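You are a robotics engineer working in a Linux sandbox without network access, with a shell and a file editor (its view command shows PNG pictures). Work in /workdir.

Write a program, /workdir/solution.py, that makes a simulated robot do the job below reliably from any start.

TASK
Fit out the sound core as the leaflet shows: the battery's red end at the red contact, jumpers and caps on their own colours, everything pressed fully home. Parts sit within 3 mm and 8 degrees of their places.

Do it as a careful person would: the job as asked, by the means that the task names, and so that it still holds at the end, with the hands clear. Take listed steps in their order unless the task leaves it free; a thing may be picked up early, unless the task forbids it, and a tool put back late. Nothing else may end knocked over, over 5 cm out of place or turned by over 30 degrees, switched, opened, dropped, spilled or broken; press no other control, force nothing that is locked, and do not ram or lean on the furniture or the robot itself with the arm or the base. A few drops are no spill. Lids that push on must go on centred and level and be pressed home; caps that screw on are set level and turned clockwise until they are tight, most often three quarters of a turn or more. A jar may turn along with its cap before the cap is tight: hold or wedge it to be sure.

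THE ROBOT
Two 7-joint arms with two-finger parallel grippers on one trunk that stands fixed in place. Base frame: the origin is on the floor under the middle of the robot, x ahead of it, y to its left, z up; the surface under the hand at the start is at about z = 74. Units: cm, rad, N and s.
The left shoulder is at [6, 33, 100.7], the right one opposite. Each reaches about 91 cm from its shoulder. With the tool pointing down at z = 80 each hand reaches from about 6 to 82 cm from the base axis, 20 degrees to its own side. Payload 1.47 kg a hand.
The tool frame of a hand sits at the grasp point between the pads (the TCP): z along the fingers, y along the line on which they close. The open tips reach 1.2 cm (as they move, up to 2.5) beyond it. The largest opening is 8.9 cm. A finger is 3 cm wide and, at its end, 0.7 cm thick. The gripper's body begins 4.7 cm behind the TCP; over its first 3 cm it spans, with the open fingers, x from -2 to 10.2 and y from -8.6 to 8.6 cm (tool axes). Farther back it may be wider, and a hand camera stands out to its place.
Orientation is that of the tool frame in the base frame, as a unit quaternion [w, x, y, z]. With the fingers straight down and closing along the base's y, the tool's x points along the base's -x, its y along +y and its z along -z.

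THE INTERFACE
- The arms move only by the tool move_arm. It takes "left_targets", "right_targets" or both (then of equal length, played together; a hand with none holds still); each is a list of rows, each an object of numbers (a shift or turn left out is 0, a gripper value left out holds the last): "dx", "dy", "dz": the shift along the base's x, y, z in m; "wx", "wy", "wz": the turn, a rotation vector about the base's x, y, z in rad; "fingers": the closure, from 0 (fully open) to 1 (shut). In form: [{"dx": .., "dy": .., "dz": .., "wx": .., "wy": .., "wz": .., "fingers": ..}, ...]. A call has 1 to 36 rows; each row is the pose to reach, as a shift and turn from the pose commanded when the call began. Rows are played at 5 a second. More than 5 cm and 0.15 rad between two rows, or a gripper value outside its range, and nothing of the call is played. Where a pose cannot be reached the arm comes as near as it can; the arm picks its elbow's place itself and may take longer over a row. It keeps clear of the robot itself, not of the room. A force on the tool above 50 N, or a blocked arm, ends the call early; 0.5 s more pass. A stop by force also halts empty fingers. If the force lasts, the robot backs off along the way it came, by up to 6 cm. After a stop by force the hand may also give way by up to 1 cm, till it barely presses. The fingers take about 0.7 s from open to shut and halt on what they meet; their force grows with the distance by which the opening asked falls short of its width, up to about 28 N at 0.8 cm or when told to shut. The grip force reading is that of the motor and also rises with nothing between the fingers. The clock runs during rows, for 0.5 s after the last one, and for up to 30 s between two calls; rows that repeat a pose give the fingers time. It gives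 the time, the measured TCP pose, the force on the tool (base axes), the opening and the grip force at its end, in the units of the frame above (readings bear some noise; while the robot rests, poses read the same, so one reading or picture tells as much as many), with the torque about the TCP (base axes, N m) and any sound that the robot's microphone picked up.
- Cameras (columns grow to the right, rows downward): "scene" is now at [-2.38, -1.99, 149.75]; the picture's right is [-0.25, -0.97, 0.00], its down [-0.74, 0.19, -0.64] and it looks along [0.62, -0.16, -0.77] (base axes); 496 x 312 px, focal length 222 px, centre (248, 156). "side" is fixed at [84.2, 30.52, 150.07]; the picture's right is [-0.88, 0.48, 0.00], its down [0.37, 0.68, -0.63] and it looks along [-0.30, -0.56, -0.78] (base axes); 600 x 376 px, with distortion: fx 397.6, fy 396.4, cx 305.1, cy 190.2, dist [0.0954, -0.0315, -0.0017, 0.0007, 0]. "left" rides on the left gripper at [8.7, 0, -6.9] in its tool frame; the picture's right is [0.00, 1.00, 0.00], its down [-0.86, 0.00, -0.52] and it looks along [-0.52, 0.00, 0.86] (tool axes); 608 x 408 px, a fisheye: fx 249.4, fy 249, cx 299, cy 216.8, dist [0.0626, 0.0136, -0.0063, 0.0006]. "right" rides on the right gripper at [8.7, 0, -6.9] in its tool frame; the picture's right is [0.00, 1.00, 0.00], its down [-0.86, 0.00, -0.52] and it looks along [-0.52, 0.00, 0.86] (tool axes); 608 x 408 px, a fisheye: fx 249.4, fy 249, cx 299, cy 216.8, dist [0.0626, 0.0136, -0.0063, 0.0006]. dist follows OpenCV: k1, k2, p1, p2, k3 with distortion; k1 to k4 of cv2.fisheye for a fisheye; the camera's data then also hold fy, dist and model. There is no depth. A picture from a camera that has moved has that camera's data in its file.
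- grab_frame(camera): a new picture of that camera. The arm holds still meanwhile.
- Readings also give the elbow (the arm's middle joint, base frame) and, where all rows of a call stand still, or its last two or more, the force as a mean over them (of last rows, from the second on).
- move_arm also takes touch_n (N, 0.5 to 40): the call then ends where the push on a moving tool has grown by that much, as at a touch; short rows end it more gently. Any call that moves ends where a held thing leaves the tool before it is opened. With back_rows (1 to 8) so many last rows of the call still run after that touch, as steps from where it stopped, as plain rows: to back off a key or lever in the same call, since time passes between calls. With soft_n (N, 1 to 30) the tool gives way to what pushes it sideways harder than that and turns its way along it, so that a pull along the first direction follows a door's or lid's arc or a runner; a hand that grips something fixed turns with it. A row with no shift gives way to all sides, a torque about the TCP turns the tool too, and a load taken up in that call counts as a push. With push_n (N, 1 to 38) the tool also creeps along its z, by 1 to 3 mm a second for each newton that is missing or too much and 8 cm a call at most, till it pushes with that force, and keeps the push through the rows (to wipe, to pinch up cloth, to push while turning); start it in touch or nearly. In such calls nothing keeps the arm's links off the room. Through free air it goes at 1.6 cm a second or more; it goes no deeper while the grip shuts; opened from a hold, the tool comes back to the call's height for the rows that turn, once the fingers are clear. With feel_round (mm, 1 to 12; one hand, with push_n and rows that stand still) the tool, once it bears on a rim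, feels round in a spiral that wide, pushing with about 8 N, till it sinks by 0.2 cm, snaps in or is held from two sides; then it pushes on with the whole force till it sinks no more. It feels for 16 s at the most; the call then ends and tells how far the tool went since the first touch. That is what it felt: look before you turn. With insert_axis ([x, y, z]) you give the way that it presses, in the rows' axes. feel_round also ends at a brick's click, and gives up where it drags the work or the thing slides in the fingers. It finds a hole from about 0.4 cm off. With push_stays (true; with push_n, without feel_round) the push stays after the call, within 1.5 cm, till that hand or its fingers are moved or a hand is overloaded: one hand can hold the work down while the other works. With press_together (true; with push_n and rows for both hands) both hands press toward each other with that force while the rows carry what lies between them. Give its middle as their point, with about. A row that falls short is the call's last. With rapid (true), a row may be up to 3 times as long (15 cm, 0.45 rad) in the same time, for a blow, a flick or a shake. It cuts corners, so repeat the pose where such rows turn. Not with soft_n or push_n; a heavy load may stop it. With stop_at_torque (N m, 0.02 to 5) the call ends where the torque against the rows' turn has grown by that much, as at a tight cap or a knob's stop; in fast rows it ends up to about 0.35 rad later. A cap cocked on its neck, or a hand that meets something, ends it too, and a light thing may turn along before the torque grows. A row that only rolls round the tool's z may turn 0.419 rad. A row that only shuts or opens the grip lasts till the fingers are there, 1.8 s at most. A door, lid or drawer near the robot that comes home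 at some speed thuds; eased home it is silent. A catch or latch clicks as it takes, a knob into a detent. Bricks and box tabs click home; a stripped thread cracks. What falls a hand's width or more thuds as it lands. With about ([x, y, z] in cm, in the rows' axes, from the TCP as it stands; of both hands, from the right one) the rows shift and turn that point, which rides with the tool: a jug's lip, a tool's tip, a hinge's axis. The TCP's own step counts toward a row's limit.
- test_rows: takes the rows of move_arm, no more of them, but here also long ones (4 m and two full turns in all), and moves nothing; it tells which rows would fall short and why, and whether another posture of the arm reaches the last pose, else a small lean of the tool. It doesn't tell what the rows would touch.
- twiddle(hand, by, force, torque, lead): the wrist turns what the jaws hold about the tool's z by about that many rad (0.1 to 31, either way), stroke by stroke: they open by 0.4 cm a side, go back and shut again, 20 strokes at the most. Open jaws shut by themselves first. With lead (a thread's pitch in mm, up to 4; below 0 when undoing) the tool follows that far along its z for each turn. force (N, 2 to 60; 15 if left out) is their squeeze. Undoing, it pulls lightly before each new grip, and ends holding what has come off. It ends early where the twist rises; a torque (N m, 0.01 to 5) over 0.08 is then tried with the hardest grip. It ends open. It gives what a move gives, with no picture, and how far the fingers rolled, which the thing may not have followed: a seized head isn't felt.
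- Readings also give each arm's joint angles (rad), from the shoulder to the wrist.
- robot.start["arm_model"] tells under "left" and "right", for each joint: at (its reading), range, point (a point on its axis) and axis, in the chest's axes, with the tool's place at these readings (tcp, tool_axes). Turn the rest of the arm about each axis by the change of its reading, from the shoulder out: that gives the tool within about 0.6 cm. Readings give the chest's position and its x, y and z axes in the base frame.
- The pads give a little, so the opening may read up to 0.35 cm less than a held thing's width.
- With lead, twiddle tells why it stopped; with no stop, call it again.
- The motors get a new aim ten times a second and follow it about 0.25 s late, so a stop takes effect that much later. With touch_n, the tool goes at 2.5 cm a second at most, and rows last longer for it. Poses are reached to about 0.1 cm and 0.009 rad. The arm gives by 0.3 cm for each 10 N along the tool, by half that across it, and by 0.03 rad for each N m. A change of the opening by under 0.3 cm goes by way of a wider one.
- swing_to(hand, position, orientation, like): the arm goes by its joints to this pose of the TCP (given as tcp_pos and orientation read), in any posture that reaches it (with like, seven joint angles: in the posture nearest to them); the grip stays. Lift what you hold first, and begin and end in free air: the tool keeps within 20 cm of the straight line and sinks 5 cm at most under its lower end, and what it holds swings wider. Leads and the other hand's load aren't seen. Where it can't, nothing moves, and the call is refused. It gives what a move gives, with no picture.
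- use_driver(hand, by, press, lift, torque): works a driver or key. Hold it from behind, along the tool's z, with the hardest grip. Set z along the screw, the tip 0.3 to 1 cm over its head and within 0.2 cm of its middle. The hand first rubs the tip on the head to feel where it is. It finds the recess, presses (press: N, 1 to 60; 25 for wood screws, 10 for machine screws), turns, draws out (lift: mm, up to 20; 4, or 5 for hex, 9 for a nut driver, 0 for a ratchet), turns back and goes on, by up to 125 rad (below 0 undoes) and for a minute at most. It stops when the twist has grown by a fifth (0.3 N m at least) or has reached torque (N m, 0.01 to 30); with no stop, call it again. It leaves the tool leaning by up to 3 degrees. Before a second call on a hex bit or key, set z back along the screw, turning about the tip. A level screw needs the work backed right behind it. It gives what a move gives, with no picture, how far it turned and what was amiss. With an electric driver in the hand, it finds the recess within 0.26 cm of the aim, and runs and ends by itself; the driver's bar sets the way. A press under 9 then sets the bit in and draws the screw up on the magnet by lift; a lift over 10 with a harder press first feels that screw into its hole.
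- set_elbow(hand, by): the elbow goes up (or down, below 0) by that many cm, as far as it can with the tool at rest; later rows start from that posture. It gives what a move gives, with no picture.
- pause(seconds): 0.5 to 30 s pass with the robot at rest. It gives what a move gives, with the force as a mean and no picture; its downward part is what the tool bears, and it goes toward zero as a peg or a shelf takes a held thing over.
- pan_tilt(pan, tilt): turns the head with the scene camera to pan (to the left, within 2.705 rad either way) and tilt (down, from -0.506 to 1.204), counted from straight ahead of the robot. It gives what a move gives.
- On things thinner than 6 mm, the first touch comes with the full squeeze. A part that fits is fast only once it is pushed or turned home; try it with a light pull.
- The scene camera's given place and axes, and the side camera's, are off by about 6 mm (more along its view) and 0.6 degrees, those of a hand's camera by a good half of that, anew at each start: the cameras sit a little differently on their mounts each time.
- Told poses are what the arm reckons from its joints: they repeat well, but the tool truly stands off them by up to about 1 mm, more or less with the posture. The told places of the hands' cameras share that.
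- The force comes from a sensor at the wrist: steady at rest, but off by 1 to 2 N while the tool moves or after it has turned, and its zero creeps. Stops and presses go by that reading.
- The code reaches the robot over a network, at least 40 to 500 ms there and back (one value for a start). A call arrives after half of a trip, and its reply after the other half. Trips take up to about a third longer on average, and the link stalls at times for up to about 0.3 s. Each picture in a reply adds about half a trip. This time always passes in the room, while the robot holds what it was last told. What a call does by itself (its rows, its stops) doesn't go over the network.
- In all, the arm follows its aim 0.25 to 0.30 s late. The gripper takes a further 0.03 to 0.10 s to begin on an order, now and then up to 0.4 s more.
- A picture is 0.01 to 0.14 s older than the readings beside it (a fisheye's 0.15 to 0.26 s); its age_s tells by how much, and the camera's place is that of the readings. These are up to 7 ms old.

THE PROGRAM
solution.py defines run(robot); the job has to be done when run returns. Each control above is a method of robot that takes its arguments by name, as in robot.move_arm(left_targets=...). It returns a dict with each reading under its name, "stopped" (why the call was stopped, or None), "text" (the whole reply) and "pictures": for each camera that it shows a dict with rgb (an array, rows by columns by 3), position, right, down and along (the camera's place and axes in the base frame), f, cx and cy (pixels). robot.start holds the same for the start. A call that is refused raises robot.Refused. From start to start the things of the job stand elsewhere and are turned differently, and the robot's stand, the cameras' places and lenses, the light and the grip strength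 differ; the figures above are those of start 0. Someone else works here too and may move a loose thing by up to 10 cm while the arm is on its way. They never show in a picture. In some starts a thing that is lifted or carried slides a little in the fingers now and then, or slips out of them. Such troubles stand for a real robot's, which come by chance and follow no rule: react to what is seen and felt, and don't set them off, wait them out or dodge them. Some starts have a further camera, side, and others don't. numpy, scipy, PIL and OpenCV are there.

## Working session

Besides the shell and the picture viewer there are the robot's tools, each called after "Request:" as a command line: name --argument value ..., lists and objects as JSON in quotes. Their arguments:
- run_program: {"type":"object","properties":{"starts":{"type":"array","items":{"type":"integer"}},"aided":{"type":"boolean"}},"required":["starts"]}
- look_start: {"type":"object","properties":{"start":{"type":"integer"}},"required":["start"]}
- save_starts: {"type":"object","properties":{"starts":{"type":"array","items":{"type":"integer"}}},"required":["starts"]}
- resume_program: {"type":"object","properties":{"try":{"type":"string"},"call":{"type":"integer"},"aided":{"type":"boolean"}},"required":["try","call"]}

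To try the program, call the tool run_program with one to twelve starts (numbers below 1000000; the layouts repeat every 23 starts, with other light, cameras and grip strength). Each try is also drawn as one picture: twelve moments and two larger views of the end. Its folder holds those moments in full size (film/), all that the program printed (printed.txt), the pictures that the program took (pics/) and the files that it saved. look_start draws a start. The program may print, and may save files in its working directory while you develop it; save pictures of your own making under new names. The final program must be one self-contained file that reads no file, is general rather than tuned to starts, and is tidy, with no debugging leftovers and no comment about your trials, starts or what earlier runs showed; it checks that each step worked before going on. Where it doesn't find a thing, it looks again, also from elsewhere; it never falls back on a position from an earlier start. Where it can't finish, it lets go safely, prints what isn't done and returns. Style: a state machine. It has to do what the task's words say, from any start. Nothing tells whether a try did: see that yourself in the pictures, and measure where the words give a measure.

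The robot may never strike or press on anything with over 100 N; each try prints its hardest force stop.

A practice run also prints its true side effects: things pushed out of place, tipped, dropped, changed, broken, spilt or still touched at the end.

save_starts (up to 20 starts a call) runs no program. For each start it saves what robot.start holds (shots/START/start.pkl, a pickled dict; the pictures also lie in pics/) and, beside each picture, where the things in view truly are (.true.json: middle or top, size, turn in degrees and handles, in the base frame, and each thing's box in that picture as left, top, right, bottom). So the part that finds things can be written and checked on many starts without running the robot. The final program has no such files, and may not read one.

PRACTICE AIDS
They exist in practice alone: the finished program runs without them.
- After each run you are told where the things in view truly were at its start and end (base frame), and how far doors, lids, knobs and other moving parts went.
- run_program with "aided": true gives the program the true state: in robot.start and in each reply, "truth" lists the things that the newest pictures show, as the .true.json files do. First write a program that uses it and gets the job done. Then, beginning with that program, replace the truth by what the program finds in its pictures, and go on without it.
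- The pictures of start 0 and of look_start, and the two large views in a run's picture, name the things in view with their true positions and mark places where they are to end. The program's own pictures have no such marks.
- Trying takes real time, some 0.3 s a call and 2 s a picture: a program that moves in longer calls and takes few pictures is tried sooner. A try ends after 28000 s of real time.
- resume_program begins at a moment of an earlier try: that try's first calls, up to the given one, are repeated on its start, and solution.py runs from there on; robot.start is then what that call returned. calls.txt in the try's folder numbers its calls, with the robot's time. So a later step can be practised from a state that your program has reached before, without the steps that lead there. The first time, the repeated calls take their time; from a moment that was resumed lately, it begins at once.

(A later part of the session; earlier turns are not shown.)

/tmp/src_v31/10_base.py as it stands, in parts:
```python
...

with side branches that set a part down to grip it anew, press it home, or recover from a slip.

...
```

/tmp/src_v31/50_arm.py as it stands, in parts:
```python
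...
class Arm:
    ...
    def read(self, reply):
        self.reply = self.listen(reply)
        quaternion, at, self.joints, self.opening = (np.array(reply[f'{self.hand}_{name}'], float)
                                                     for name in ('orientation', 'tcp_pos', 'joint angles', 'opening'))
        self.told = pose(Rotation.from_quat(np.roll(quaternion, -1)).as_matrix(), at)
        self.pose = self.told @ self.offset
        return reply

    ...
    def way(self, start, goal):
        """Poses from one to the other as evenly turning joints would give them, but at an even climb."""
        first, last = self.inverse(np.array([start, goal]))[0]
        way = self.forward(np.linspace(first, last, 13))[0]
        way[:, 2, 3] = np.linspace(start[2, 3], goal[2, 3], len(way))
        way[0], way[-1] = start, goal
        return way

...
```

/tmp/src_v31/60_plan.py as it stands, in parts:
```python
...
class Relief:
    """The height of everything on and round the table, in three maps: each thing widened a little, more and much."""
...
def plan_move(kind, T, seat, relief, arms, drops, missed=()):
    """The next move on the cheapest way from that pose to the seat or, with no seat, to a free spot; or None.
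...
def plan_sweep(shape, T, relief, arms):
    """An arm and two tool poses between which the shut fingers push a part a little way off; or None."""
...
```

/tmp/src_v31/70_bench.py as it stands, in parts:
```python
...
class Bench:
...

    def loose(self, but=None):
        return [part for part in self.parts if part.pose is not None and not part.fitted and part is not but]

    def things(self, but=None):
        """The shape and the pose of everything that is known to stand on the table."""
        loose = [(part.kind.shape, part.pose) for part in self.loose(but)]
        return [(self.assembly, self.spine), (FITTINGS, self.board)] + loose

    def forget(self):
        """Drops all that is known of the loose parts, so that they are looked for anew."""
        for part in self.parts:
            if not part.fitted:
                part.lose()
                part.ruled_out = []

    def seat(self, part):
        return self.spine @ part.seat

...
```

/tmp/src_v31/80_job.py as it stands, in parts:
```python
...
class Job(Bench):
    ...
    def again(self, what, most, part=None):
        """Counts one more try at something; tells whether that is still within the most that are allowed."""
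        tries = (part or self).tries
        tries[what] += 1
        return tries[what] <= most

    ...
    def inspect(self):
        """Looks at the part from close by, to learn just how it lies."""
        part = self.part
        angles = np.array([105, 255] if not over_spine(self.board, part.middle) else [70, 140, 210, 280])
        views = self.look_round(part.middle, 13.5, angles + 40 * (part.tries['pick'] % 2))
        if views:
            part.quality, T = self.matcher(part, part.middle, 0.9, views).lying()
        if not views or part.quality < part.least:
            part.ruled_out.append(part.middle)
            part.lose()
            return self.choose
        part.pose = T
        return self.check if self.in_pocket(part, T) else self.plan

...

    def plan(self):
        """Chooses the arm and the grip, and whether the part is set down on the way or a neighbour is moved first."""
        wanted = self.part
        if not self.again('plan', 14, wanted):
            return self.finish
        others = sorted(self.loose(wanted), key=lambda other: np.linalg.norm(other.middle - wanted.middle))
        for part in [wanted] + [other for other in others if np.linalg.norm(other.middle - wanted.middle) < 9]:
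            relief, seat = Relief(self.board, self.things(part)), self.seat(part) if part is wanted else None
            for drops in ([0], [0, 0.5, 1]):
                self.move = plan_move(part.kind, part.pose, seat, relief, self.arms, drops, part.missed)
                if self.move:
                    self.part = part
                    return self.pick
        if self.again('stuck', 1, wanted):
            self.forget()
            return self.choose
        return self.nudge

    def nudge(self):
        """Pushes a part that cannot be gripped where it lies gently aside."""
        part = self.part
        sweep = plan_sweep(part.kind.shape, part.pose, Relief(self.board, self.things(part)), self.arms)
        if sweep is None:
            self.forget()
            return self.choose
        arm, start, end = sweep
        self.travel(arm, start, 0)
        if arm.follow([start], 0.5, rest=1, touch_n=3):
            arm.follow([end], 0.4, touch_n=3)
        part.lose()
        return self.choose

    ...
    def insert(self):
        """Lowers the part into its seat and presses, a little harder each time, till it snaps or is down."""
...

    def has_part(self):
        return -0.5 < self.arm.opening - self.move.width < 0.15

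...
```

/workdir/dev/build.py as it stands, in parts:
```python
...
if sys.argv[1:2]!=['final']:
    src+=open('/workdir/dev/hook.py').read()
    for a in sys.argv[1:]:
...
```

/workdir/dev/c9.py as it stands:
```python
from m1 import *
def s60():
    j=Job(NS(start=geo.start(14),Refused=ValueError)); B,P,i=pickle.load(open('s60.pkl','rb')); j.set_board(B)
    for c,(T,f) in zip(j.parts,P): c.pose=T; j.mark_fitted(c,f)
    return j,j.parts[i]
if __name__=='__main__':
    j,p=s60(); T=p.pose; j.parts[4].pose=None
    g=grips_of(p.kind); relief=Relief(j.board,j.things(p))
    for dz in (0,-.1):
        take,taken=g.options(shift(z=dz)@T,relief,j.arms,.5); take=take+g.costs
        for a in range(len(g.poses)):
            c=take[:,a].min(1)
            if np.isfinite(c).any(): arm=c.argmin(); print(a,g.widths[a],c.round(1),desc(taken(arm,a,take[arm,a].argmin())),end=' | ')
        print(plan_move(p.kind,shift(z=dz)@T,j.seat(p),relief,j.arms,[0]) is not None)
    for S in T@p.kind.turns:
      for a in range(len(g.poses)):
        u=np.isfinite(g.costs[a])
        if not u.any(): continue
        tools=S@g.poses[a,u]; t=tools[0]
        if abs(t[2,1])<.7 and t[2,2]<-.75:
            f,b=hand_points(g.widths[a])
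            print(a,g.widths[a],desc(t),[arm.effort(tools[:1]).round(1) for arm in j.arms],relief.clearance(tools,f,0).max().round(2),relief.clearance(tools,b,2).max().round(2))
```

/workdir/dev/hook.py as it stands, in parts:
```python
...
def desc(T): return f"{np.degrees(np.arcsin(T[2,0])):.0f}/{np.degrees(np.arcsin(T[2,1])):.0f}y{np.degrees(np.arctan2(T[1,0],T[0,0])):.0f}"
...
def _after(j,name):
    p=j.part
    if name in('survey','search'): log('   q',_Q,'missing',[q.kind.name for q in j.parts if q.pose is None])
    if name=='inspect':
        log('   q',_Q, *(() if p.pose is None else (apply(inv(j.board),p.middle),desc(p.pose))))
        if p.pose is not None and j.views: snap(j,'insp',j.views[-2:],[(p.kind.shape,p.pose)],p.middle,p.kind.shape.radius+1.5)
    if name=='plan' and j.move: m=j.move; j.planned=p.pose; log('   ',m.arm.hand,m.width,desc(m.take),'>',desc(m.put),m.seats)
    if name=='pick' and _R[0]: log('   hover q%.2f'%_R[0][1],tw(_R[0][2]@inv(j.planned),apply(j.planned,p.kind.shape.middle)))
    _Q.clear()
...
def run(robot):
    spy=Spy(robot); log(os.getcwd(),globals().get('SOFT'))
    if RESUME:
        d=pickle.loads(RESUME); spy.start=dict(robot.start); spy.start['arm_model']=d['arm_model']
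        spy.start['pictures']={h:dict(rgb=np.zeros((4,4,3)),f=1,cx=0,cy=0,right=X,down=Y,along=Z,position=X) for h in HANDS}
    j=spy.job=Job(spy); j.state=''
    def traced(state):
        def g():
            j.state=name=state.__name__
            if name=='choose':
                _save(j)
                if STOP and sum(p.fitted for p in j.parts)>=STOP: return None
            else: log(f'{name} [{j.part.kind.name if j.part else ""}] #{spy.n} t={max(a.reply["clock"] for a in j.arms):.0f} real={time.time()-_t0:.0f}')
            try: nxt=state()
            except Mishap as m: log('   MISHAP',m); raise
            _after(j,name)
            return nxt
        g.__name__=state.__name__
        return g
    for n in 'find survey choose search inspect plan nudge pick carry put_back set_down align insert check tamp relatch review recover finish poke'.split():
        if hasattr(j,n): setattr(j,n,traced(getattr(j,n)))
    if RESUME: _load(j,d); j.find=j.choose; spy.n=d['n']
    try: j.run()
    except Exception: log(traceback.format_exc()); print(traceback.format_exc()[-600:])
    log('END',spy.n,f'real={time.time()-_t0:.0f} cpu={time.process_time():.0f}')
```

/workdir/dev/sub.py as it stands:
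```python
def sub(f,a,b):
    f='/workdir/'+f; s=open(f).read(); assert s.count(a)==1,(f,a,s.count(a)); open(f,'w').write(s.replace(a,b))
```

```bash
cd /workdir; export OMP_NUM_THREADS=1 OPENBLAS_NUM_THREADS=1; python - <<'E'
import sys,re; sys.path.insert(0,'dev')
from sub import sub
s=open('src/80_job.py').read()
a=s.index('    def plan(self):'); b=s.index('    def nudge(self):')
s=s[:a]+'''    def plan(self):
        """Chooses the arm and the grip, and whether the part is set down on the way."""
        part = self.part
        if not self.again('plan', 14, part):
            return self.finish
        self.move = self.next_move(part, self.seat(part))
        return self.pick if self.move else self.make_room

    def make_room(self):
        """For a part that cannot be gripped: has each neighbour in the way moved once, or else has the part nudged."""
        part = self.part
        near = [other for other in self.loose(part) if np.linalg.norm(other.middle - part.middle) < 9]
        if near and (self.next_move(part, self.seat(part), near) or not self.sweep(part)):
            for other in sorted(near, key=lambda other: np.linalg.norm(other.middle - part.middle)):
                self.move = self.next_move(other, None) if self.again(part.name, 1, other) else None
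                if self.move:
                    self.part = other
                    return self.pick
        if self.again('stuck', 1, part):
            self.forget()
            return self.choose
        return self.nudge

'''+s[b:]
open('src/80_job.py','w').write(s)
sub('src/80_job.py','''        part = self.part
        sweep = plan_sweep(part.kind.shape, part.pose, Relief(self.board, self.things(part)), self.arms)
        if sweep is None:''','''        part, sweep = self.part, self.sweep(self.part)
        if sweep is None:''')
sub('src/80_job.py','''    def has_part(self):''','''    def next_move(self, part, seat, without=()):
        """The part's next move towards the seat or a free spot, as if those other parts were not there; or None."""
        relief = Relief(self.board, self.things(part, *without))
        moves = (plan_move(part.kind, part.pose, seat, relief, self.arms, drops, part.missed)
                 for drops in ([0], [0, 0.5, 1]))
        return next(filter(None, moves), None)

    def sweep(self, part):
        return plan_sweep(part.kind.shape, part.pose, Relief(self.board, self.things(part)), self.arms)

    def has_part(self):''')
sub('src/70_bench.py','''    def loose(self, but=None):
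        return [part for part in self.parts if part.pose is not None and not part.fitted and part is not but]

    def things(self, but=None):''','''    def loose(self, *but):
        return [part for part in self.parts if part.pose is not None and not part.fitted and part not in but]

    def things(self, *but):''')
sub('src/70_bench.py','for part in self.loose(but)]','for part in self.loose(*but)]')
sub('src/10_base.py','with side branches that set a part down to grip it anew, press it home, or recover from a slip.','with side branches that make room round a part, set it down to grip it anew, press it home, or recover from a slip.')
sub('dev/hook.py',"inspect plan nudge","inspect plan make_room nudge")
sub('dev/hook.py',"if name=='plan' and j.move:","if name in('plan','make_room') and j.move:")
E
cd dev; cat > c10.py <<'E'
from c9 import *
j,p=s60(); j.part=p; t=time.time()
for k in range(2):
    s=j.plan(); s2=s(); print(s.__name__,s2.__name__,j.part.name,round(time.time()-t)); j,p=s60(); j.part=p; p.tries['stuck']=1
arm,a,b=j.sweep(p); print(arm.hand,desc(a),a[:3,3],b[:3,3],p.middle)
E
python c10.py; cd ..; python dev/build.py
```

```text
make_room choose clip 1
make_room nudge clip 2
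right 0/0y30 [51.447  3.201 77.862] [48.329  1.401 77.862] [48.044  1.236 75.208]
```

Request:
run_program --starts '[60,62]'

```text
start 60: the program ran to its end; ended at 786 s after 391 calls; force stops 0; side effects: none; picture: runs/034_start60/film.png
truly, at the start (base frame, cm): speaker middle [50.7, 19.9, 76.4], turned -109.0 degrees; lens block middle [54.8, -21.8, 76.4], turned 53.0 degrees; copper light module middle [74.9, -18.6, 75.2], turned -113.0 degrees; purple crystal middle [71.1, -43.9, 76.4], turned 0.0 degrees; crystal cage middle [75.6, -35.7, 75.9], turned 28.0 degrees; green battery middle [69.8, 27.6, 74.9], turned -54.0 degrees; battery clip middle [75.0, 19.1, 75.3], turned -54.0 degrees; battery clip middle [77.5, 16.4, 75.1], turned 33.0 degrees; sound card middle [47.2, 5.9, 75.5], turned 103.0 degrees; red jumper middle [75.7, 8.8, 75.0], turned 114.0 degrees; white jumper middle [76.2, 2.9, 74.8], turned -85.0 degrees; cutoff pin middle [52.7, -32.9, 76.1], turned -177.0 degrees; switch block middle [55.3, -0.6, 76.2], turned -57.0 degrees; orange button cap middle [49.8, -26.8, 75.7], turned 33.0 degrees; blue button cap middle [65.1, -37.9, 75.7], turned 67.0 degrees; core spine middle [60.8, -10.2, 76.2], turned -90.0 degrees
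truly, at the end (base frame, cm): speaker middle [60.9, 3.7, 77.0], turned -90.0 degrees; lens block middle [60.9, -24.3, 77.0], turned 90.0 degrees; copper light module middle [60.9, -22.0, 76.9], turned 90.0 degrees; purple crystal middle [60.9, -18.7, 77.0], turned 88.0 degrees; crystal cage middle [60.9, -18.8, 77.7], turned 150.0 degrees; green battery middle [60.9, -1.0, 76.6], turned -89.0 degrees; battery clip middle [60.9, 0.9, 76.8], turned -91.0 degrees; battery clip middle [60.9, -2.9, 76.8], turned -91.0 degrees; sound card middle [60.9, -7.6, 76.7], turned -90.0 degrees; red jumper middle [60.9, -6.2, 78.0], turned 90.0 degrees; white jumper middle [60.9, -9.0, 78.0], turned 90.0 degrees; cutoff pin middle [60.9, -11.4, 77.1], turned -12.0 degrees; switch block middle [60.9, -14.8, 76.9], turned -90.0 degrees; orange button cap middle [60.9, -13.7, 77.9], turned 110.0 degrees; blue button cap middle [60.9, -15.9, 77.9], turned 159.0 degrees

start 62: the program ran to its end; ended at 790 s after 374 calls; force stops 0; side effects: none; picture: runs/034_start62/film.png
truly, at the start (base frame, cm): speaker middle [45.7, 29.2, 75.3], turned 85.0 degrees; lens block middle [75.0, -34.1, 74.5], turned 114.0 degrees; copper light module middle [56.4, -38.2, 75.2], turned -57.0 degrees; purple crystal middle [63.2, -32.3, 76.4], turned -67.0 degrees; crystal cage middle [46.3, -36.2, 75.4], turned -53.0 degrees; green battery middle [47.6, 18.8, 74.9], turned 89.0 degrees; battery clip middle [44.5, 12.7, 75.1], turned -136.0 degrees; battery clip middle [53.5, -2.0, 76.2], turned 171.0 degrees; sound card middle [47.5, -14.3, 75.4], turned -89.0 degrees; red jumper middle [71.2, 23.9, 76.1], turned -47.0 degrees; white jumper middle [67.8, 9.3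, 76.1], turned -10.0 degrees; cutoff pin middle [56.9, -30.7, 76.1], turned -131.0 degrees; switch block middle [65.9, -10.2, 76.2], turned 88.0 degrees; orange button cap middle [55.2, -19.1, 75.7], turned 28.0 degrees; blue button cap middle [47.8, -23.7, 74.6], turned 150.0 degrees; core spine middle [60.8, -0.2, 76.2], turned -90.0 degrees
truly, at the end (base frame, cm): speaker middle [60.9, 13.5, 77.0], turned 89.0 degrees; lens block middle [60.8, -14.4, 77.0], turned 90.0 degrees; copper light module middle [60.8, -12.2, 76.9], turned 90.0 degrees; purple crystal middle [60.8, -8.9, 77.0], turned 32.0 degrees; crystal cage middle [60.8, -8.9, 77.7], turned 32.0 degrees; green battery middle [60.9, 8.9, 76.6], turned -90.0 degrees; battery clip middle [60.9, 7.0, 76.8], turned -90.0 degrees; battery clip middle [60.9, 10.8, 76.8], turned 90.0 degrees; sound card middle [60.9, 2.3, 76.7], turned -91.0 degrees; red jumper middle [60.9, 3.7, 78.0], turned -90.0 degrees; white jumper middle [60.9, 0.9, 78.0], turned -90.0 degrees; cutoff pin middle [60.8, -1.5, 77.1], turned -130.0 degrees; switch block middle [60.8, -4.9, 76.9], turned -90.0 degrees; orange button cap middle [60.8, -3.8, 77.9], turned 107.0 degrees; blue button cap middle [60.8, -6.0, 77.9], turned -149.0 degrees
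```

```bash
cd /workdir; ls; ls src dev runs | head -120; wc -l src/*
```

```text
dev
pics
runs
shots
solution.py
src
start0
tab.py
dev:
SP.pkl
armlib.py
b0.py
b1.py
boot.pkl
boot.py
build.py
c1.py
c10.py
c2.py
c3.py
c4.py
c5.py
c6.py
c7.py
c8.py
c9.py
cal.pkl
cal0.py
cal1.py
cal2.pkl
cal2.py
dimfit.py
eng.py
exp1.py
exp2.py
exp3.py
exp4.py
exp5.py
f0.py
f1.py
f2.py
f3.py
geo.py
h1.py
h1_0.pkl
h1_1.pkl
h2.py
h3.py
hook.py
ins.py
k1.py
k2.py
kin.py
learn.py
learn2.py
lg.sh
m0.py
m1.py
m2.py
m3.py
m4.py
m5.py
m6.py
m7.py
model_run.py
models0.py
mont.py
mounts.pkl
o1.txt
o2.txt
p1.py
p2.py
pf.py
pf1.pkl
pf2.pkl
pf2.py
pf3.py
pic.py
reg.py
s1.py
s60.pkl
snd.py
snd2.py
sp0.py
sp1.py
sp2.py
spine.pkl
spine2.pkl
st.py
sub.py
survey_run.py
t1.py
t2.py
tg.sh
tones.pkl
v1.py
v2.py
v3.py
v4.py
v5.py
x_drop.py
x_off.py

runs:
002_start1
004_start0
005_start0
006_start0
006_start16
006_start19
006_start2
006_start8
006_start9
007_start0
007_start3
008_start0
008_start3
009_start0
010_start1
010_start11
010_start13
010_start14
010_start16
010_start19
010_start2
010_start4
010_start5
010_start6
    86 src/10_base.py
   124 src/20_mesh.py
    97 src/25_models.py
    65 src/27_kinds.py
   138 src/30_view.py
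   171 src/40_colour.py
    72 src/42_board.py
   123 src/44_search.py
   192 src/50_arm.py
   195 src/60_plan.py
   207 src/70_bench.py
   414 src/80_job.py
  1884 total
```

```bash
cd /workdir; cat src/80_job.py
```

```text
# ---------------------------------------------------------------- the job

class Job(Bench):
    """The state machine: each state is a method that does one thing, checks it and returns the next state."""

    def __init__(self, robot):
        super().__init__(robot)
        self.robot, self.tries = robot, collections.Counter()
        self.part, self.move = None, None  # the part in hand or next, and the move that is planned for it
        self.gripped, self.held = None, None  # its pose in the tool's frame: as it was gripped, and as last seen
        self.home = None  # the tool pose at which it is in its seat
        self.were_open = 0  # how many latches were open before this step

    def run(self):
        state = self.find
        while state:
            try:
                state = state()
            except (Mishap, self.robot.Refused, ValueError, cv2.error) as mishap:  # the last two: a useless picture
                print(f'Mishap: {mishap}.')
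                if state == self.finish:
                    break
                state = self.recover if self.again('mishap', 40) else self.finish
        self.report()

    def report(self):
        for part in self.parts:
            if not part.fitted:
                print(f'Not done: the {part.name} is not fitted.')
        if self.open_latches() > 0:
            print('Not done: a part has not snapped home.')

    def again(self, what, most, part=None):
        """Counts one more try at something; tells whether that is still within the most that are allowed."""
        tries = (part or self).tries
        tries[what] += 1
        return tries[what] <= most

    # States that find things

    def find(self):
        """Finds the board in the first pictures, or else by turning the head."""
        views = [View(self.robot.start['pictures'][name]) for name in ('scene', *HANDS)]
        for pan in (0, 0.6, -0.6, None):
            board, share = find_board(views, TABLE)
            if share > 0.3:
                self.set_board(board)
                return self.survey
            if pan is not None:
                self.robot.pan_tilt(pan=pan, tilt=0.85)
                views.append(View(self.robot.grab_frame(camera='scene')['pictures']['scene']))
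        print('The board is nowhere to be seen.')
        return None

    def survey(self):
        """Looks over the whole table, calibrates the hand cameras on the board and the spine, and finds the parts."""
        for arm in self.arms:
            if not arm.swing(PARKED[arm.hand]):
                self.travel(arm, PARKED[arm.hand])
        wide = self.tour(INNER_STOPS, 21)
        for arm, side in zip(self.arms[::-1], (-1, 1)):
            at = apply(self.board, [np.clip(apply(inv(self.board), [60, 10 * side, 0])[0], -8, 8), 0, 1])
            for yaw in (-110, -35, 35, 110):
                self.look(at + 13.5 * Z + 7 * turn(Z, yaw)[:3, 0], at, [arm], [yaw - 15, yaw, yaw + 15])
        board, agreement = calibrate(self.views, self.arms, self.board)
        if agreement < 0.3:
            self.set_board(find_board(wide, TABLE)[0])
            return self.survey if self.again('survey', 2) else self.finish
        self.set_board(board)
        self.locate(wide, self.views[len(wide):])
        return self.choose

    def choose(self):
        """Takes up the first step of the leaflet that is not done."""
        self.part = part = next((part for part in self.parts if not part.fitted), None)
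        self.move, self.were_open = None, max(self.open_latches(), 0)
        if part is None:
            return self.review
        return self.search if part.pose is None else self.plan if part.quality > SURE else self.inspect

    def search(self):
        """Looks for a part whose place is not known: by turns round where it was last seen and all over the table."""
        part, count = self.part, self.part.tries['search']
        if not self.again('search', 8, part):
            return self.finish
        if count % 4 == 3:
            self.forget()
        alone = sum(other.pose is None for other in self.parts) == 1
        if count % 2 == 0 and alone and part.last_seen is not None:
            self.locate(self.look_round(part.last_seen, 14 if count else 20, np.array([90, 180, 270]) + 8 * count))
        else:
            self.locate(self.tour(INNER_STOPS + OUTER_STOPS, 21 - count / 2))
        return self.choose

    def inspect(self):
        """Looks at the part from close by, to learn just how it lies."""
        part = self.part
        angles = np.array([105, 255] if not over_spine(self.board, part.middle) else [70, 140, 210, 280])
        views = self.look_round(part.middle, 13.5, angles + 40 * (part.tries['pick'] % 2))
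        if views:
            part.quality, T = self.matcher(part, part.middle, 0.9, views).lying()
        if not views or part.quality < part.least:
            part.ruled_out.append(part.middle)
            part.lose()
            return self.choose
        part.pose = T
        return self.check if self.in_pocket(part, T) else self.plan

    # States that move a part

    def plan(self):
        """Chooses the arm and the grip, and whether the part is set down on the way."""
        part = self.part
        if not self.again('plan', 14, part):
            return self.finish
        self.move = self.next_move(part, self.seat(part))
        return self.pick if self.move else self.make_room

    def make_room(self):
        """For a part that cannot be gripped: has each neighbour in the way moved once, or else has the part nudged."""
        part = self.part
        near = [other for other in self.loose(part) if np.linalg.norm(other.middle - part.middle) < 9]
        if near and (self.next_move(part, self.seat(part), near) or not self.sweep(part)):
            for other in sorted(near, key=lambda other: np.linalg.norm(other.middle - part.middle)):
                self.move = self.next_move(other, None) if self.again(part.name, 1, other) else None
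                if self.move:
                    self.part = other
                    return self.pick
        if self.again('stuck', 1, part):
            self.forget()
            return self.choose
        return self.nudge

    def nudge(self):
        """Pushes a part that cannot be gripped where it lies gently aside."""
        part, sweep = self.part, self.sweep(self.part)
        if sweep is None:
            self.forget()
            return self.choose
        arm, start, end = sweep
        self.travel(arm, start, 0)
        if arm.follow([start], 0.5, rest=1, touch_n=3):
            arm.follow([end], 0.4, touch_n=3)
        part.lose()
        return self.choose

    def pick(self):
        """Makes sure from above that the part still lies there, and grips it."""
        part, (arm, width, take, _, _) = self.part, self.move
        grip = inv(part.pose) @ take
        back = pose(at=(part.kind.shape.radius + 0.6) * unit(Z - take[2, 1] * take[:3, 1]))
        part.tries['pick'] += 1
        self.travel(arm, back @ take, width + PLAY)
        search = self.matcher(part, part.middle, 0.6, [arm.picture()])
        _, quality, T = search.refine(part.pose, spread((0.2, 0.2, 0.01), (0.1, 0.1, 1)))
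        if quality < part.quality * 0.7 ** (1 + part.tries['doubt']):
            part.tries['doubt'] += 1
            return self.inspect
        part.pose, take = T, T @ grip
        arm.follow([back @ take, take], 0.5, rest=1, touch_n=5)
        off = (arm.pose - take)[:3, 3]
        if np.linalg.norm(off) > 0.25 or not (arm.grip(0) and self.has_part()):
            raise Mishap(f'the fingers did not get hold of the {part.name}')
        self.gripped = self.held = shift(*-off @ take[:3, :3] * [1, 0, 1]) @ inv(grip)
        self.load = apply(self.held, part.kind.shape.corners)
        part.tries['search'], part.tries['doubt'], part.ruled_out = 0, 0, []
        return self.carry

    def carry(self):
        """Takes the part to just over its seat, or over the spot where it is to be set down."""
        self.travel(self.arm, self.move.put)
        return self.align if self.move.seats else self.set_down

    def put_back(self):
        """Takes the part back to where it lay, to be gripped anew."""
        self.move = self.move._replace(put=self.part.pose @ inv(self.gripped), seats=False)
        return self.carry

    def set_down(self):
        """Lowers the part till it touches, and lets go."""
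        put = self.move.put
        if self.arm.follow([shift(z=1.5) @ put, shift(z=0.4) @ put], 0.5, rest=0, touch_n=4):
            self.arm.follow([shift(z=-0.3) @ put], 0.12, rest=1, touch_n=2.5)
        self.let_go()
        self.part.quality = 0
        return self.choose

    def align(self):
        """Holds the part just over its seat and learns from a picture how the two truly stand to each other."""
        arm, part = self.arm, self.part
        above = shift(z=part.depth + 0.5) @ self.seated_tool()
        if not arm.follow([shift(z=1.5) @ above, above], 0.5, touch_n=4):
            raise Mishap(f'the {part.name} did not get to its seat')
        view = arm.picture()
        if abs(self.see_hold(view)) > 0.14 and self.again('slide', 3, part):
            raise Mishap(f'the {part.name} has slid in the fingers')
        self.see_spine(view, self.seat(part)[:3, 3], [(part.kind.shape, view.tool @ self.held)])
        self.home = self.seated_tool()
        return self.insert

    def insert(self):
        """Lowers the part into its seat and presses, a little harder each time, till it snaps or is down."""
        arm, part, heard = self.arm, self.part, len(self.arm.sounds)
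        arm.follow([shift(z=part.depth + 0.25) @ self.home], 0.3, rest=0, touch_n=4)
        arm.follow([shift(z=-0.1) @ self.home], 0.1, rest=1, touch_n=3)
        for force, options in ((5, {}), (8, {'feel_round': 3})):
            if self.has_part() and self.on_rim():
                arm.push(force, **options)
        for force in (5, 7, 9, 11, 13, 16) if part.snaps else (7, 12):
            home = 'snap' in arm.sounds[heard:] if part.snaps else force > 7 and self.height() < 0.15
            if self.has_part() and not home and not self.on_rim():
                arm.push(force)
                if 'snap' in arm.sounds[heard:] and self.height() > 0.12:
                    arm.push(force)  # a tight part snaps a little before it is all the way down
        part.snapped = 'snap' in arm.sounds[heard:]
        if not self.has_part():
            raise Mishap(f'the {part.name} has slipped out of the fingers')
        if part.snapped or -0.25 < self.height() < 0.35:
            self.let_go()
            return self.check
        once_more = self.height() > 0 and part.tries['insert'] % 2 == 0
        arm.follow([shift(z=part.depth + 2) @ self.home], 0.3)
        part.tries['insert'] += 1
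        if not once_more:
            raise Mishap(f'the {part.name} did not go in')
        return self.align

    # States that make sure

    def check(self):
        """Looks whether the part sits in its seat; has it pressed home or taken up again if it does not."""
        part = self.part
        self.travel(self.arm, self.arm.pose)
        views = [self.arm.picture()]
        quality, height = self.see_seated(part, views)
        part.snapped = part.snapped or part.snaps and self.open_latches() < 0
        if not part.snapped and (part.snaps or quality < FOUND or height > 0.15):
            views = self.look_round(self.seat(part)[:3, 3], 14, (120, 240)) or views
            quality, height = self.see_seated(part, views)
            otherwise, T = self.matcher(part, part.middle, 0.9, views).lying()
            if otherwise > max(quality + 0.05, FOUND) and not self.in_pocket(part, T):
                part.quality, part.pose = otherwise, T
                return self.plan
            if quality < 0.2:
                part.lose()
                return self.choose
            if (part.snaps or height > 0.15) and self.again('tamp', 2, part):
                return self.tamp
            if part.snaps or height > 0.25:
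                part.tries['tamp'] = 0
                return self.plan
        self.mark_fitted(part, True)
        return self.relatch if self.open_latches() > self.were_open else self.choose

    def tamp(self):
        """Presses on a part that is in its seat but not home; has it looked for if the fingers do not meet it."""
        part = self.part
        missing, part.snapped = self.press_on(part, (7, 11, 14, 18))
        if part.snapped or not missing:
            return self.check
        part.ruled_out.append(part.middle)
        part.lose()
        return self.choose

    def relatch(self):
        """Presses home again what has popped out: the part under the one just fitted, that one, or a neighbour."""
        last = self.part
        self.close_latches(lambda part: (part.name != HOSTS.get(last.name), np.abs(part.seat - last.seat).sum()),
                           (4,), self.were_open)
        return self.choose

    def review(self):
        """With every step done, presses on each part while a latch is open, and looks at those that have none."""
        for forces in ((4,), (4, 8, 12), (4, 7)) if self.again('review', 1) else ():
            self.close_latches(lambda part: (part.snapped, part.name not in HOSTS.values()), forces)
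        for part in self.parts:
            if part.name in PLAIN and part.name != 'crystal' and self.again('review', 1, part):
                self.mark_fitted(part, False)
                self.part = part
                self.look_round(self.seat(part)[:3, 3], 14, [180])
                return self.check
        return self.finish

    def recover(self):
        """After a mishap, has a part that is still held put back, and has one that is not looked for or looked at."""
        part = self.part
        if part is None:
            return self.review if self.parts[0].fitted else self.survey
        if self.move:
            part.missed.append(self.move.take)
        if self.held is not None:
            self.arm.grip(0)
            if self.has_part():
                return self.put_back
            self.let_go()
            if np.linalg.norm((part.pose - self.seat(part))[:2, 3]) < 3:
                return self.check
            part.lose()
        elif self.move and self.move.arm is self.arm and self.arm.opening < self.move.width:
            self.arm.grip(self.move.width + PLAY)
        if len(part.missed) == 2 and self.again('forget', 1, part):
            self.forget()
        part.quality = 0
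        return self.choose

    def finish(self):
        """Sets down whatever is still held, and takes the hands clear."""
        if self.held is not None:
            height = apply(self.arm.pose, self.load)[:, 2].min() - TABLE
            self.arm.follow([shift(z=-height) @ self.arm.pose], 0.5, touch_n=4)
            self.let_go()
        self.park()

    # What the states share

    def next_move(self, part, seat, without=()):
        """The part's next move towards the seat or a free spot, as if those other parts were not there; or None."""
        relief = Relief(self.board, self.things(part, *without))
        moves = (plan_move(part.kind, part.pose, seat, relief, self.arms, drops, part.missed)
                 for drops in ([0], [0, 0.5, 1]))
        return next(filter(None, moves), None)

    def sweep(self, part):
        return plan_sweep(part.kind.shape, part.pose, Relief(self.board, self.things(part)), self.arms)

    def has_part(self):
        return -0.5 < self.arm.opening - self.move.width < 0.15

    def height(self):
        """How far the held part still is over its seat."""
        return (self.arm.pose - self.home)[2, 3]

    def on_rim(self):
        return self.height() > min(self.part.depth - 0.15, 0.85)

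    def in_pocket(self, part, T):
        """Whether a part at that pose has entered its seat."""
        kind, seat = part.kind, self.seat(part)
        off = apply(T, kind.shape.middle) - apply(seat, kind.shape.middle)
        askew = angle_between(seat @ kind.spins[:, None] @ kind.turns, T).min()
        return np.linalg.norm(off[:2]) < 0.25 and off[2] < part.depth and askew < 12

    def seated_tool(self):
        """The tool pose that has the held part in its seat."""
        return self.part.kind.nearest(self.arm.pose @ self.held, self.seat(self.part)) @ inv(self.held)

    def let_go(self):
        self.part.pose, self.held, self.load = self.arm.pose @ self.held, None, np.empty((0, 3))
        self.arm.grip(self.move.width + PLAY)

    def see_hold(self, view):
        """Learns from a picture how the part lies between the fingers; gives how far it has slid across the view."""
        kind, T = self.part.kind, view.tool @ self.gripped
        middle, closer = apply(T, kind.shape.middle), view.tool[:3, 1]
        ray = unit(middle - view.eye)
        across = np.cross(closer, ray)
        axes = np.kron(np.eye(2), np.array([across, closer, ray]).T)
        stiffness = axes @ spread((0.1, 0.1, 0.002), (0.3, 0.1, 0.3)) @ axes.T
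        search, found = self.matcher(self.part, middle, 1.2, [view]), []
        for start in np.arange(-6, 7) * 0.15:
            _, quality, S = search.refine(shift(*start * across) @ T, stiffness)
            slide = (apply(S, kind.shape.middle) - middle) @ across
            found.append((quality - (0.1 if kind.faint else 0.04) * (abs(slide) > 0.14), slide, S))
        _, slide, S = max(found, key=lambda item: item[0])
        self.held = inv(view.tool) @ S
        return slide

    def see_seated(self, part, views):
        """How well the pictures show the part in its seat, and how far it stands up out of it."""
        kind = part.kind
        self.see_spine(views[0], self.seat(part)[:3, 3], [(kind.shape, self.seat(part))])
        seat = kind.nearest(part.pose, self.seat(part))
        search = self.matcher(part, apply(seat, kind.shape.middle), 1.5, views)
        start = search.best(seat @ kind.spins, np.arange(0, part.depth + 0.3, 0.07)[:, None] * Z, 1)[0]
        _, part.quality, part.pose = search.refine(start, spread((0.01, 0.01, 0.2), 1))
        return part.quality, (part.pose - seat)[2, 3]

    def close_latches(self, order, forces, allowed=0):
        """Presses on the fitted parts that snap, in that order, for as long as too many latches are open."""
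        for part in sorted((part for part in self.parts if part.fitted and part.snaps), key=order):
            if self.open_latches() > allowed:
                self.press_on(part, forces)

    def press_on(self, part, forces):
        """Presses on a part in its seat with each force in turn; tells whether it was missing and whether it snapped.

        The shut finger tips press on its top. A part that carries others is gripped by its sides instead.
        """
        gripped, (_, half_width, top) = part.name in HOSTS.values(), part.kind.shape.high
        opening, tips, yaws = (2 * half_width + PLAY, part.depth + 0.42, [0, 180]) if gripped else (0, top, [90, -90])
        tools = self.seat(part) @ shift(z=tips + tip_height(opening)) @ turn(Z, yaws) @ DOWN
        ways = [(cost, arm, tool) for arm in self.arms for cost, tool in zip(arm.effort(shift(z=3) @ tools), tools)]
        cost, arm, tool = min(ways, key=lambda way: way[0])
        heard, missing = len(arm.sounds), False
        if np.isfinite(cost):
            self.travel(arm, tool, opening)
            self.home = tool
            arm.follow([shift(z=top - tips + 1) @ tool, shift(z=-0.1) @ tool], 0.2, rest=1, touch_n=3)
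            if self.height() < 0.7:
                arm.grip(0)
                arm.push(forces[0])
                missing = arm.opening < half_width if gripped else self.height() < -0.27
                for force in forces[1:]:
                    if not missing and 'snap' not in arm.sounds[heard:]:
                        arm.push(force)
                arm.grip(opening)
            self.travel(arm, arm.pose)
        return missing, 'snap' in arm.sounds[heard:]


def run(robot):
    Job(robot).run()
```

```bash
cd /workdir; cat dev/build.py dev/hook.py dev/c7.py dev/c9.py dev/c10.py
```

```text
import sys,glob,pickle
src=''.join(open(f).read() for f in sorted(glob.glob('/workdir/src/*.py')))
if sys.argv[1:2]!=['final']:
    src+=open('/workdir/dev/hook.py').read()
    for a in sys.argv[1:]:
        if a.startswith('resume='):
            run,n=a[7:].split(':'); d=pickle.load(open(f'/workdir/runs/{run}/state{int(n):04d}.pkl','rb')); d['n']=int(n)
            d['arm_model']=pickle.load(open('/workdir/shots/%d/start.pkl'%(int(run.split('start')[1])%23),'rb'))['arm_model']
            src+=f'RESUME={pickle.dumps(d)!r}\n'
        elif a.endswith('.py'): src+=open(a).read()
        else: src+=a+'\n'
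open('/workdir/solution.py','w').write(src); compile(src,'s','exec')


# ======== dev hook
import pickle,time,os,sys,traceback,glob,copy
_LOG=open('log.txt','w'); _t0=time.time()
np.set_printoptions(precision=2,suppress=True,linewidth=200)
def log(*a): print(*a,file=_LOG,flush=True)
_NAMES={'lens block':'lens','copper light module':'light module','purple crystal':'crystal','crystal cage':'cage','green battery':'battery','battery clip':'clip','orange button cap':'orange cap','blue button cap':'blue cap'}
class Spy:
    def __init__(s,r): s.r=r; s.Refused=r.Refused; s.start=r.start; s.n=0; s.job=None; s.pics=0
    def __getattr__(s,name):
        f=getattr(s.r,name)
        def g(**k):
            s.n+=1; _q=[s.job.arm and s.job.arm.joints]
            try: r=f(**k)
            except Exception as e: log('   REFUSED',name,e); raise
            j=s.job; a=j.arm
            if name=='grab_frame':
                s.last=r
                P=dict(r['pictures'][k['camera']]); pickle.dump(P,open(f'p{s.n}.pkl','wb')) if DUMP else None
                return r
            o={x:y for x,y in k.items() if not x.endswith('targets') and x not in('position','orientation','like','insert_axis')}
            snd=[l for l in r['text'].split('\n') if 'heard' in l.lower()]
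            rows=k.get('left_targets') or k.get('right_targets') or []
            grip=len(rows)==2 and 'fingers' in rows[0] and abs(rows[0]['dx'])<1e-9
            if a and (name=='move_arm' and (o or grip) or r['stopped'] or snd or name in('swing_to','set_elbow')):
                h=a.hand; keep=a.sounds[:]; a.read(r); a.sounds[:]=keep; rel=''
                if getattr(j,'home',None) is not None and j.state in('insert','tamp','relatch','review','poke'): rel='rel '+str((inv(j.spine)[:3,:3]@(a.pose-j.home)[:3,3]))+' %.1fd'%angle_between(a.pose,j.home)
                if name in('swing_to','set_elbow'): rel=f'q {_q[0]} > {a.joints}'
                log(f'   #{s.n} {name[:5]}',o,'F',np.array(r[h+'_contact_force']).round(1),'o',r[h+'_opening'],rel,('TOUCH' if 'touch was asked' in r['stopped'] or 'as much as was asked' in r['stopped'] else 'STOP '+r['stopped'][:200]) if r['stopped'] else '',*snd)
            if TEXT: log(len(rows),r['text'])
            return r
        return g
DUMP=False; TEXT=False
def _ov(view,items,centre,half,n=240):
    c=view.project(np.asarray(centre,float)); k=half*249/np.linalg.norm(centre-view.eye); s=n/(2*k)
    A=np.array([[s,0,n/2-s*c[0]],[0,s,n/2-s*c[1]]])
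    im=cv2.warpAffine(view.rgb,A,(n,n),flags=cv2.INTER_CUBIC); im=(255*(np.clip(im,0,255)/255)**.8).astype(np.uint8)
    for i,(shape,T) in enumerate(items):
        e=Edges(view,shape,T,2,items[:i]+items[i+1:]); a=e.agreement()
        for p,g in zip(e.pixels@A[:,:2].T+A[:,2],a): cv2.circle(im,(int(p[0]*16),int(p[1]*16)),9,(0,255,0) if g>.4 else (255,0,255),-1,cv2.LINE_AA,4)
    return im
def snap(job,tag,views,items,centre,half):
    im=np.hstack([_ov(v,items,centre,half) for v in views]); cv2.putText(im,f'{job.robot.n} {tag}',(3,12),0,.4,(255,255,0))
    cv2.imwrite(f'ov{job.robot.n:04d}_{tag}.jpg',im[:,:,::-1])
def tw(T,about=(0,0,0)): d=untwist(T,about); return f'{d[:3]} {np.degrees(d[3:]).round(1)}'
def desc(T): return f"{np.degrees(np.arcsin(T[2,0])):.0f}/{np.degrees(np.arcsin(T[2,1])):.0f}y{np.degrees(np.arctan2(T[1,0],T[0,0])):.0f}"
def wrap(cls,name,after):
    f=getattr(cls,name)
    def g(self,*a,**k):
        r=f(self,*a,**k); after(self,r,*a); return r
    g.__name__=name; setattr(cls,name,g)
_Q=[]
def _arr(self,T,options,f=Arm.arrive):
    if not self.is_near(T,1.6,3): log('   SHORT',tw(self.pose@inv(T),T[:3,3]),self.joints,[l[:200] for l in self.reply['text'].split('\n') if 'reach' in l or 'short' in l])
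    return f(self,T,options)
Arm.arrive=_arr
wrap(Search,'lying',lambda s,r:_Q.append(round(float(r[0]),2)))
_R=[None]
_H=[0]
def _rf(s,r,*a): _R[0]=r; s.bq=max(getattr(s,'bq',0),r[1]); _H[0]=s.bq
wrap(Search,'refine',_rf)
def _true(j,kind,near):
    return [t for t in j.robot.last.get('truth',[]) if _NAMES.get(t['name'],t['name'])==kind.name and np.linalg.norm(np.array(t['centre'])-near)<2.5]
def _dump(j,view,tag,**k):
    pickle.dump(dict(pic=j.robot.last['pictures'][j.arm.hand],mount=j.arm.mount,camera=j.arm.camera,opening=view.opening,step=j.parts.index(j.part),board=j.board,spine=j.spine,
        fitted=[p.fitted for p in j.parts],poses=[p.pose for p in j.parts],truth=j.robot.last.get('truth'),**k),open(f'd{j.robot.n:04d}_{tag}.pkl','wb'))
def _po(self,part,forces,f=Job.press_on):
    log('   press_on',part.name,part.seat[0,3]); return f(self,part,forces)
Job.press_on=_po
def _fh(j,slide,view):
    k=j.part.kind; T=view.tool@j.held; nominal=j.gripped; m=apply(nominal,k.shape.middle); c=apply(T,k.shape.middle); _dump(j,view,j.state,gripped=j.gripped)
    log(f'   #{j.robot.n} hold q{_H[0]:.2f} slide {slide:.2f}',untwist(j.held@inv(nominal),m)[:3],*[f"true {(np.array(t['centre'])-apply(view.tool,m))@view.tool[:3,:3]} {t['tilt']}" for t in _true(j,k,c)])
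    if abs(slide)>.14: snap(j,'hold',[view],[(k.shape,T)],c,k.shape.radius+1)
wrap(Job,'see_hold',_fh)
def _ss(j,ag,view,*a):
    k=j.part.kind; seat=j.spine@j.part.seat
    log(f'   spine a{ag:.2f}',tw(inv(j.board@j.part.seat)@seat))
    if j.held is not None: snap(j,'seat',[view],[(k.shape,view.tool@j.held),(j.assembly,j.spine)],seat[:3,3]+Z,k.shape.radius+2)
wrap(Job,'see_spine',_ss)
def _sd(j,r,p,views):
    _dump(j,views[-1],'check'); log(f'   #{j.robot.n} seated q{r[0]:.2f} h{r[1]:.2f}',*[f"true {apply(inv(j.spine),np.array(t['centre']))-apply(p.seat,p.kind.shape.middle)} {t['yaw']} {t['tilt']}" for t in _true(j,p.kind,p.middle)])
    snap(j,'check',views,[(p.kind.shape,p.pose)],p.middle,p.kind.shape.radius+1.5)
wrap(Job,'see_seated',_sd)
def _wf(name,f):
    g=globals()[name]
    def h(*a): r=g(*a); f(r); return r
    globals()[name]=h
_wf('find_board',lambda r:log(f'   board {r[1]:.2f}')); _wf('calibrate',lambda r:log(f'   calibrated {r[1]:.2f}'))
def _after(j,name):
    p=j.part
    if name in('survey','search'): log('   q',_Q,'missing',[q.kind.name for q in j.parts if q.pose is None])
    if name=='inspect':
        log('   q',_Q, *(() if p.pose is None else (apply(inv(j.board),p.middle),desc(p.pose))))
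        if p.pose is not None and j.views: snap(j,'insp',j.views[-2:],[(p.kind.shape,p.pose)],p.middle,p.kind.shape.radius+1.5)
    if name in('plan','make_room') and j.move: m=j.move; j.planned=p.pose; log('   ',m.arm.hand,m.width,desc(m.take),'>',desc(m.put),m.seats)
    if name=='pick' and _R[0]: log('   hover q%.2f'%_R[0][1],tw(_R[0][2]@inv(j.planned),apply(j.planned,p.kind.shape.middle)))
    _Q.clear()
def _save(j):
    d=dict(spine=j.spine,board=j.board,parts=[{k:v for k,v in vars(p).items() if k!='kind'} for p in j.parts],arms=[(a.mount,a.camera,a.offset) for a in j.arms],arm=j.arm and j.arms.index(j.arm),
           clock=max(a.reply['clock'] for a in j.arms),tcp=[a.told[:3,3] for a in j.arms])
    pickle.dump(d,open(f'state{j.robot.n:04d}.pkl','wb'))
def _load(j,d):
    j.set_board(d['board']); j.spine=d['spine']; j.arm=None if d['arm'] is None else j.arms[d['arm']]
    for p,v in zip(j.parts,d['parts']): vars(p).update({k:v[k] for k in ('pose','fitted','quality')}); p.last_seen=v['last_seen'] if type(v['last_seen']) is not list else (v['last_seen']+[None])[0]
    j.arms[0].sounds=['snap']*j.open_latches(); ({})
    for a,v in zip(j.arms,d['arms']): a.mount,a.camera,a.offset=v; a.read(j.robot.start)
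    j.mark_fitted(j.parts[0],j.parts[0].fitted)
RESUME=None; STOP=None
def run(robot):
    spy=Spy(robot); log(os.getcwd(),globals().get('SOFT'))
    if RESUME:
        d=pickle.loads(RESUME); spy.start=dict(robot.start); spy.start['arm_model']=d['arm_model']
        spy.start['pictures']={h:dict(rgb=np.zeros((4,4,3)),f=1,cx=0,cy=0,right=X,down=Y,along=Z,position=X) for h in HANDS}
    j=spy.job=Job(spy); j.state=''
    def traced(state):
        def g():
            j.state=name=state.__name__
            if name=='choose':
                _save(j)
                if STOP and sum(p.fitted for p in j.parts)>=STOP: return None
            else: log(f'{name} [{j.part.kind.name if j.part else ""}] #{spy.n} t={max(a.reply["clock"] for a in j.arms):.0f} real={time.time()-_t0:.0f}')
            try: nxt=state()
            except Mishap as m: log('   MISHAP',m); raise
            _after(j,name)
            return nxt
        g.__name__=state.__name__
        return g
    for n in 'find survey choose search inspect plan make_room nudge pick carry put_back set_down align insert check tamp relatch review recover finish poke'.split():
        if hasattr(j,n): setattr(j,n,traced(getattr(j,n)))
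    if RESUME: _load(j,d); j.find=j.choose; spy.n=d['n']
    try: j.run()
    except Exception: log(traceback.format_exc()); print(traceback.format_exc()[-600:])
    log('END',spy.n,f'real={time.time()-_t0:.0f} cpu={time.process_time():.0f}')
from m1 import *
import re
def boot(run):
    R='/workdir/runs/'+run; s=int(run.split('start')[1])%23
    st=dict(geo.start(s)); j=Job(NS(start=st,Refused=ValueError))
    pics={n:geo.load(f'{R}/pics/000_{n}.png') for n in ('scene','left','right')}
    board,_=find_board([View(p) for p in pics.values()],TABLE); j.set_board(board)
    C=[l.split() for l in open(R+'/calls.txt')]
    g=[int(c[0]) for c in C if 'grab_frame' in c]; t=[float(c[1]) for c in C]
    last=[k for k in range(1,len(t)) if t[k]-t[k-1]>12][0]
    V=views(j,run,[c for c in g if c<=last]); board,a=calibrate(V,j.arms,board); j.set_board(board)
    return j,V,a
if __name__=='__main__':
    j,V,a=boot('031_start64'); print(len(V),a)
    p=j.parts[11]; at=np.array([60.5,-52.6,75.3]); ch=views_of(V,at,4); print([round(np.linalg.norm(v.eye-at)) for v in ch])
    S=j.matcher(p,at,1,ch); q,T=S.lying(); print(q,desc(T))
    H=j.matcher(p,at,.6,views(j,'031_start64',[316],2.))
    for name,s in (('far',S),('hover',H)):
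        print(name,[(round(np.degrees(np.arctan2(U[1,0],U[0,0]))%60),round(sc,1)) for a in range(0,60,5) for sc,_,U in [s.refine(T@turn(Z,a),spread((0.2,0.2,0.01),(0.1,0.1,1)))]])
from m1 import *
def s60():
    j=Job(NS(start=geo.start(14),Refused=ValueError)); B,P,i=pickle.load(open('s60.pkl','rb')); j.set_board(B)
    for c,(T,f) in zip(j.parts,P): c.pose=T; j.mark_fitted(c,f)
    return j,j.parts[i]
if __name__=='__main__':
    j,p=s60(); T=p.pose; j.parts[4].pose=None
    g=grips_of(p.kind); relief=Relief(j.board,j.things(p))
    for dz in (0,-.1):
        take,taken=g.options(shift(z=dz)@T,relief,j.arms,.5); take=take+g.costs
        for a in range(len(g.poses)):
            c=take[:,a].min(1)
            if np.isfinite(c).any(): arm=c.argmin(); print(a,g.widths[a],c.round(1),desc(taken(arm,a,take[arm,a].argmin())),end=' | ')
        print(plan_move(p.kind,shift(z=dz)@T,j.seat(p),relief,j.arms,[0]) is not None)
    for S in T@p.kind.turns:
      for a in range(len(g.poses)):
        u=np.isfinite(g.costs[a])
        if not u.any(): continue
        tools=S@g.poses[a,u]; t=tools[0]
        if abs(t[2,1])<.7 and t[2,2]<-.75:
            f,b=hand_points(g.widths[a])
            print(a,g.widths[a],desc(t),[arm.effort(tools[:1]).round(1) for arm in j.arms],relief.clearance(tools,f,0).max().round(2),relief.clearance(tools,b,2).max().round(2))
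from c9 import *
j,p=s60(); j.part=p; t=time.time()
for k in range(2):
    s=j.plan(); s2=s(); print(s.__name__,s2.__name__,j.part.name,round(time.time()-t)); j,p=s60(); j.part=p; p.tries['stuck']=1
arm,a,b=j.sweep(p); print(arm.hand,desc(a),a[:3,3],b[:3,3],p.middle)
```

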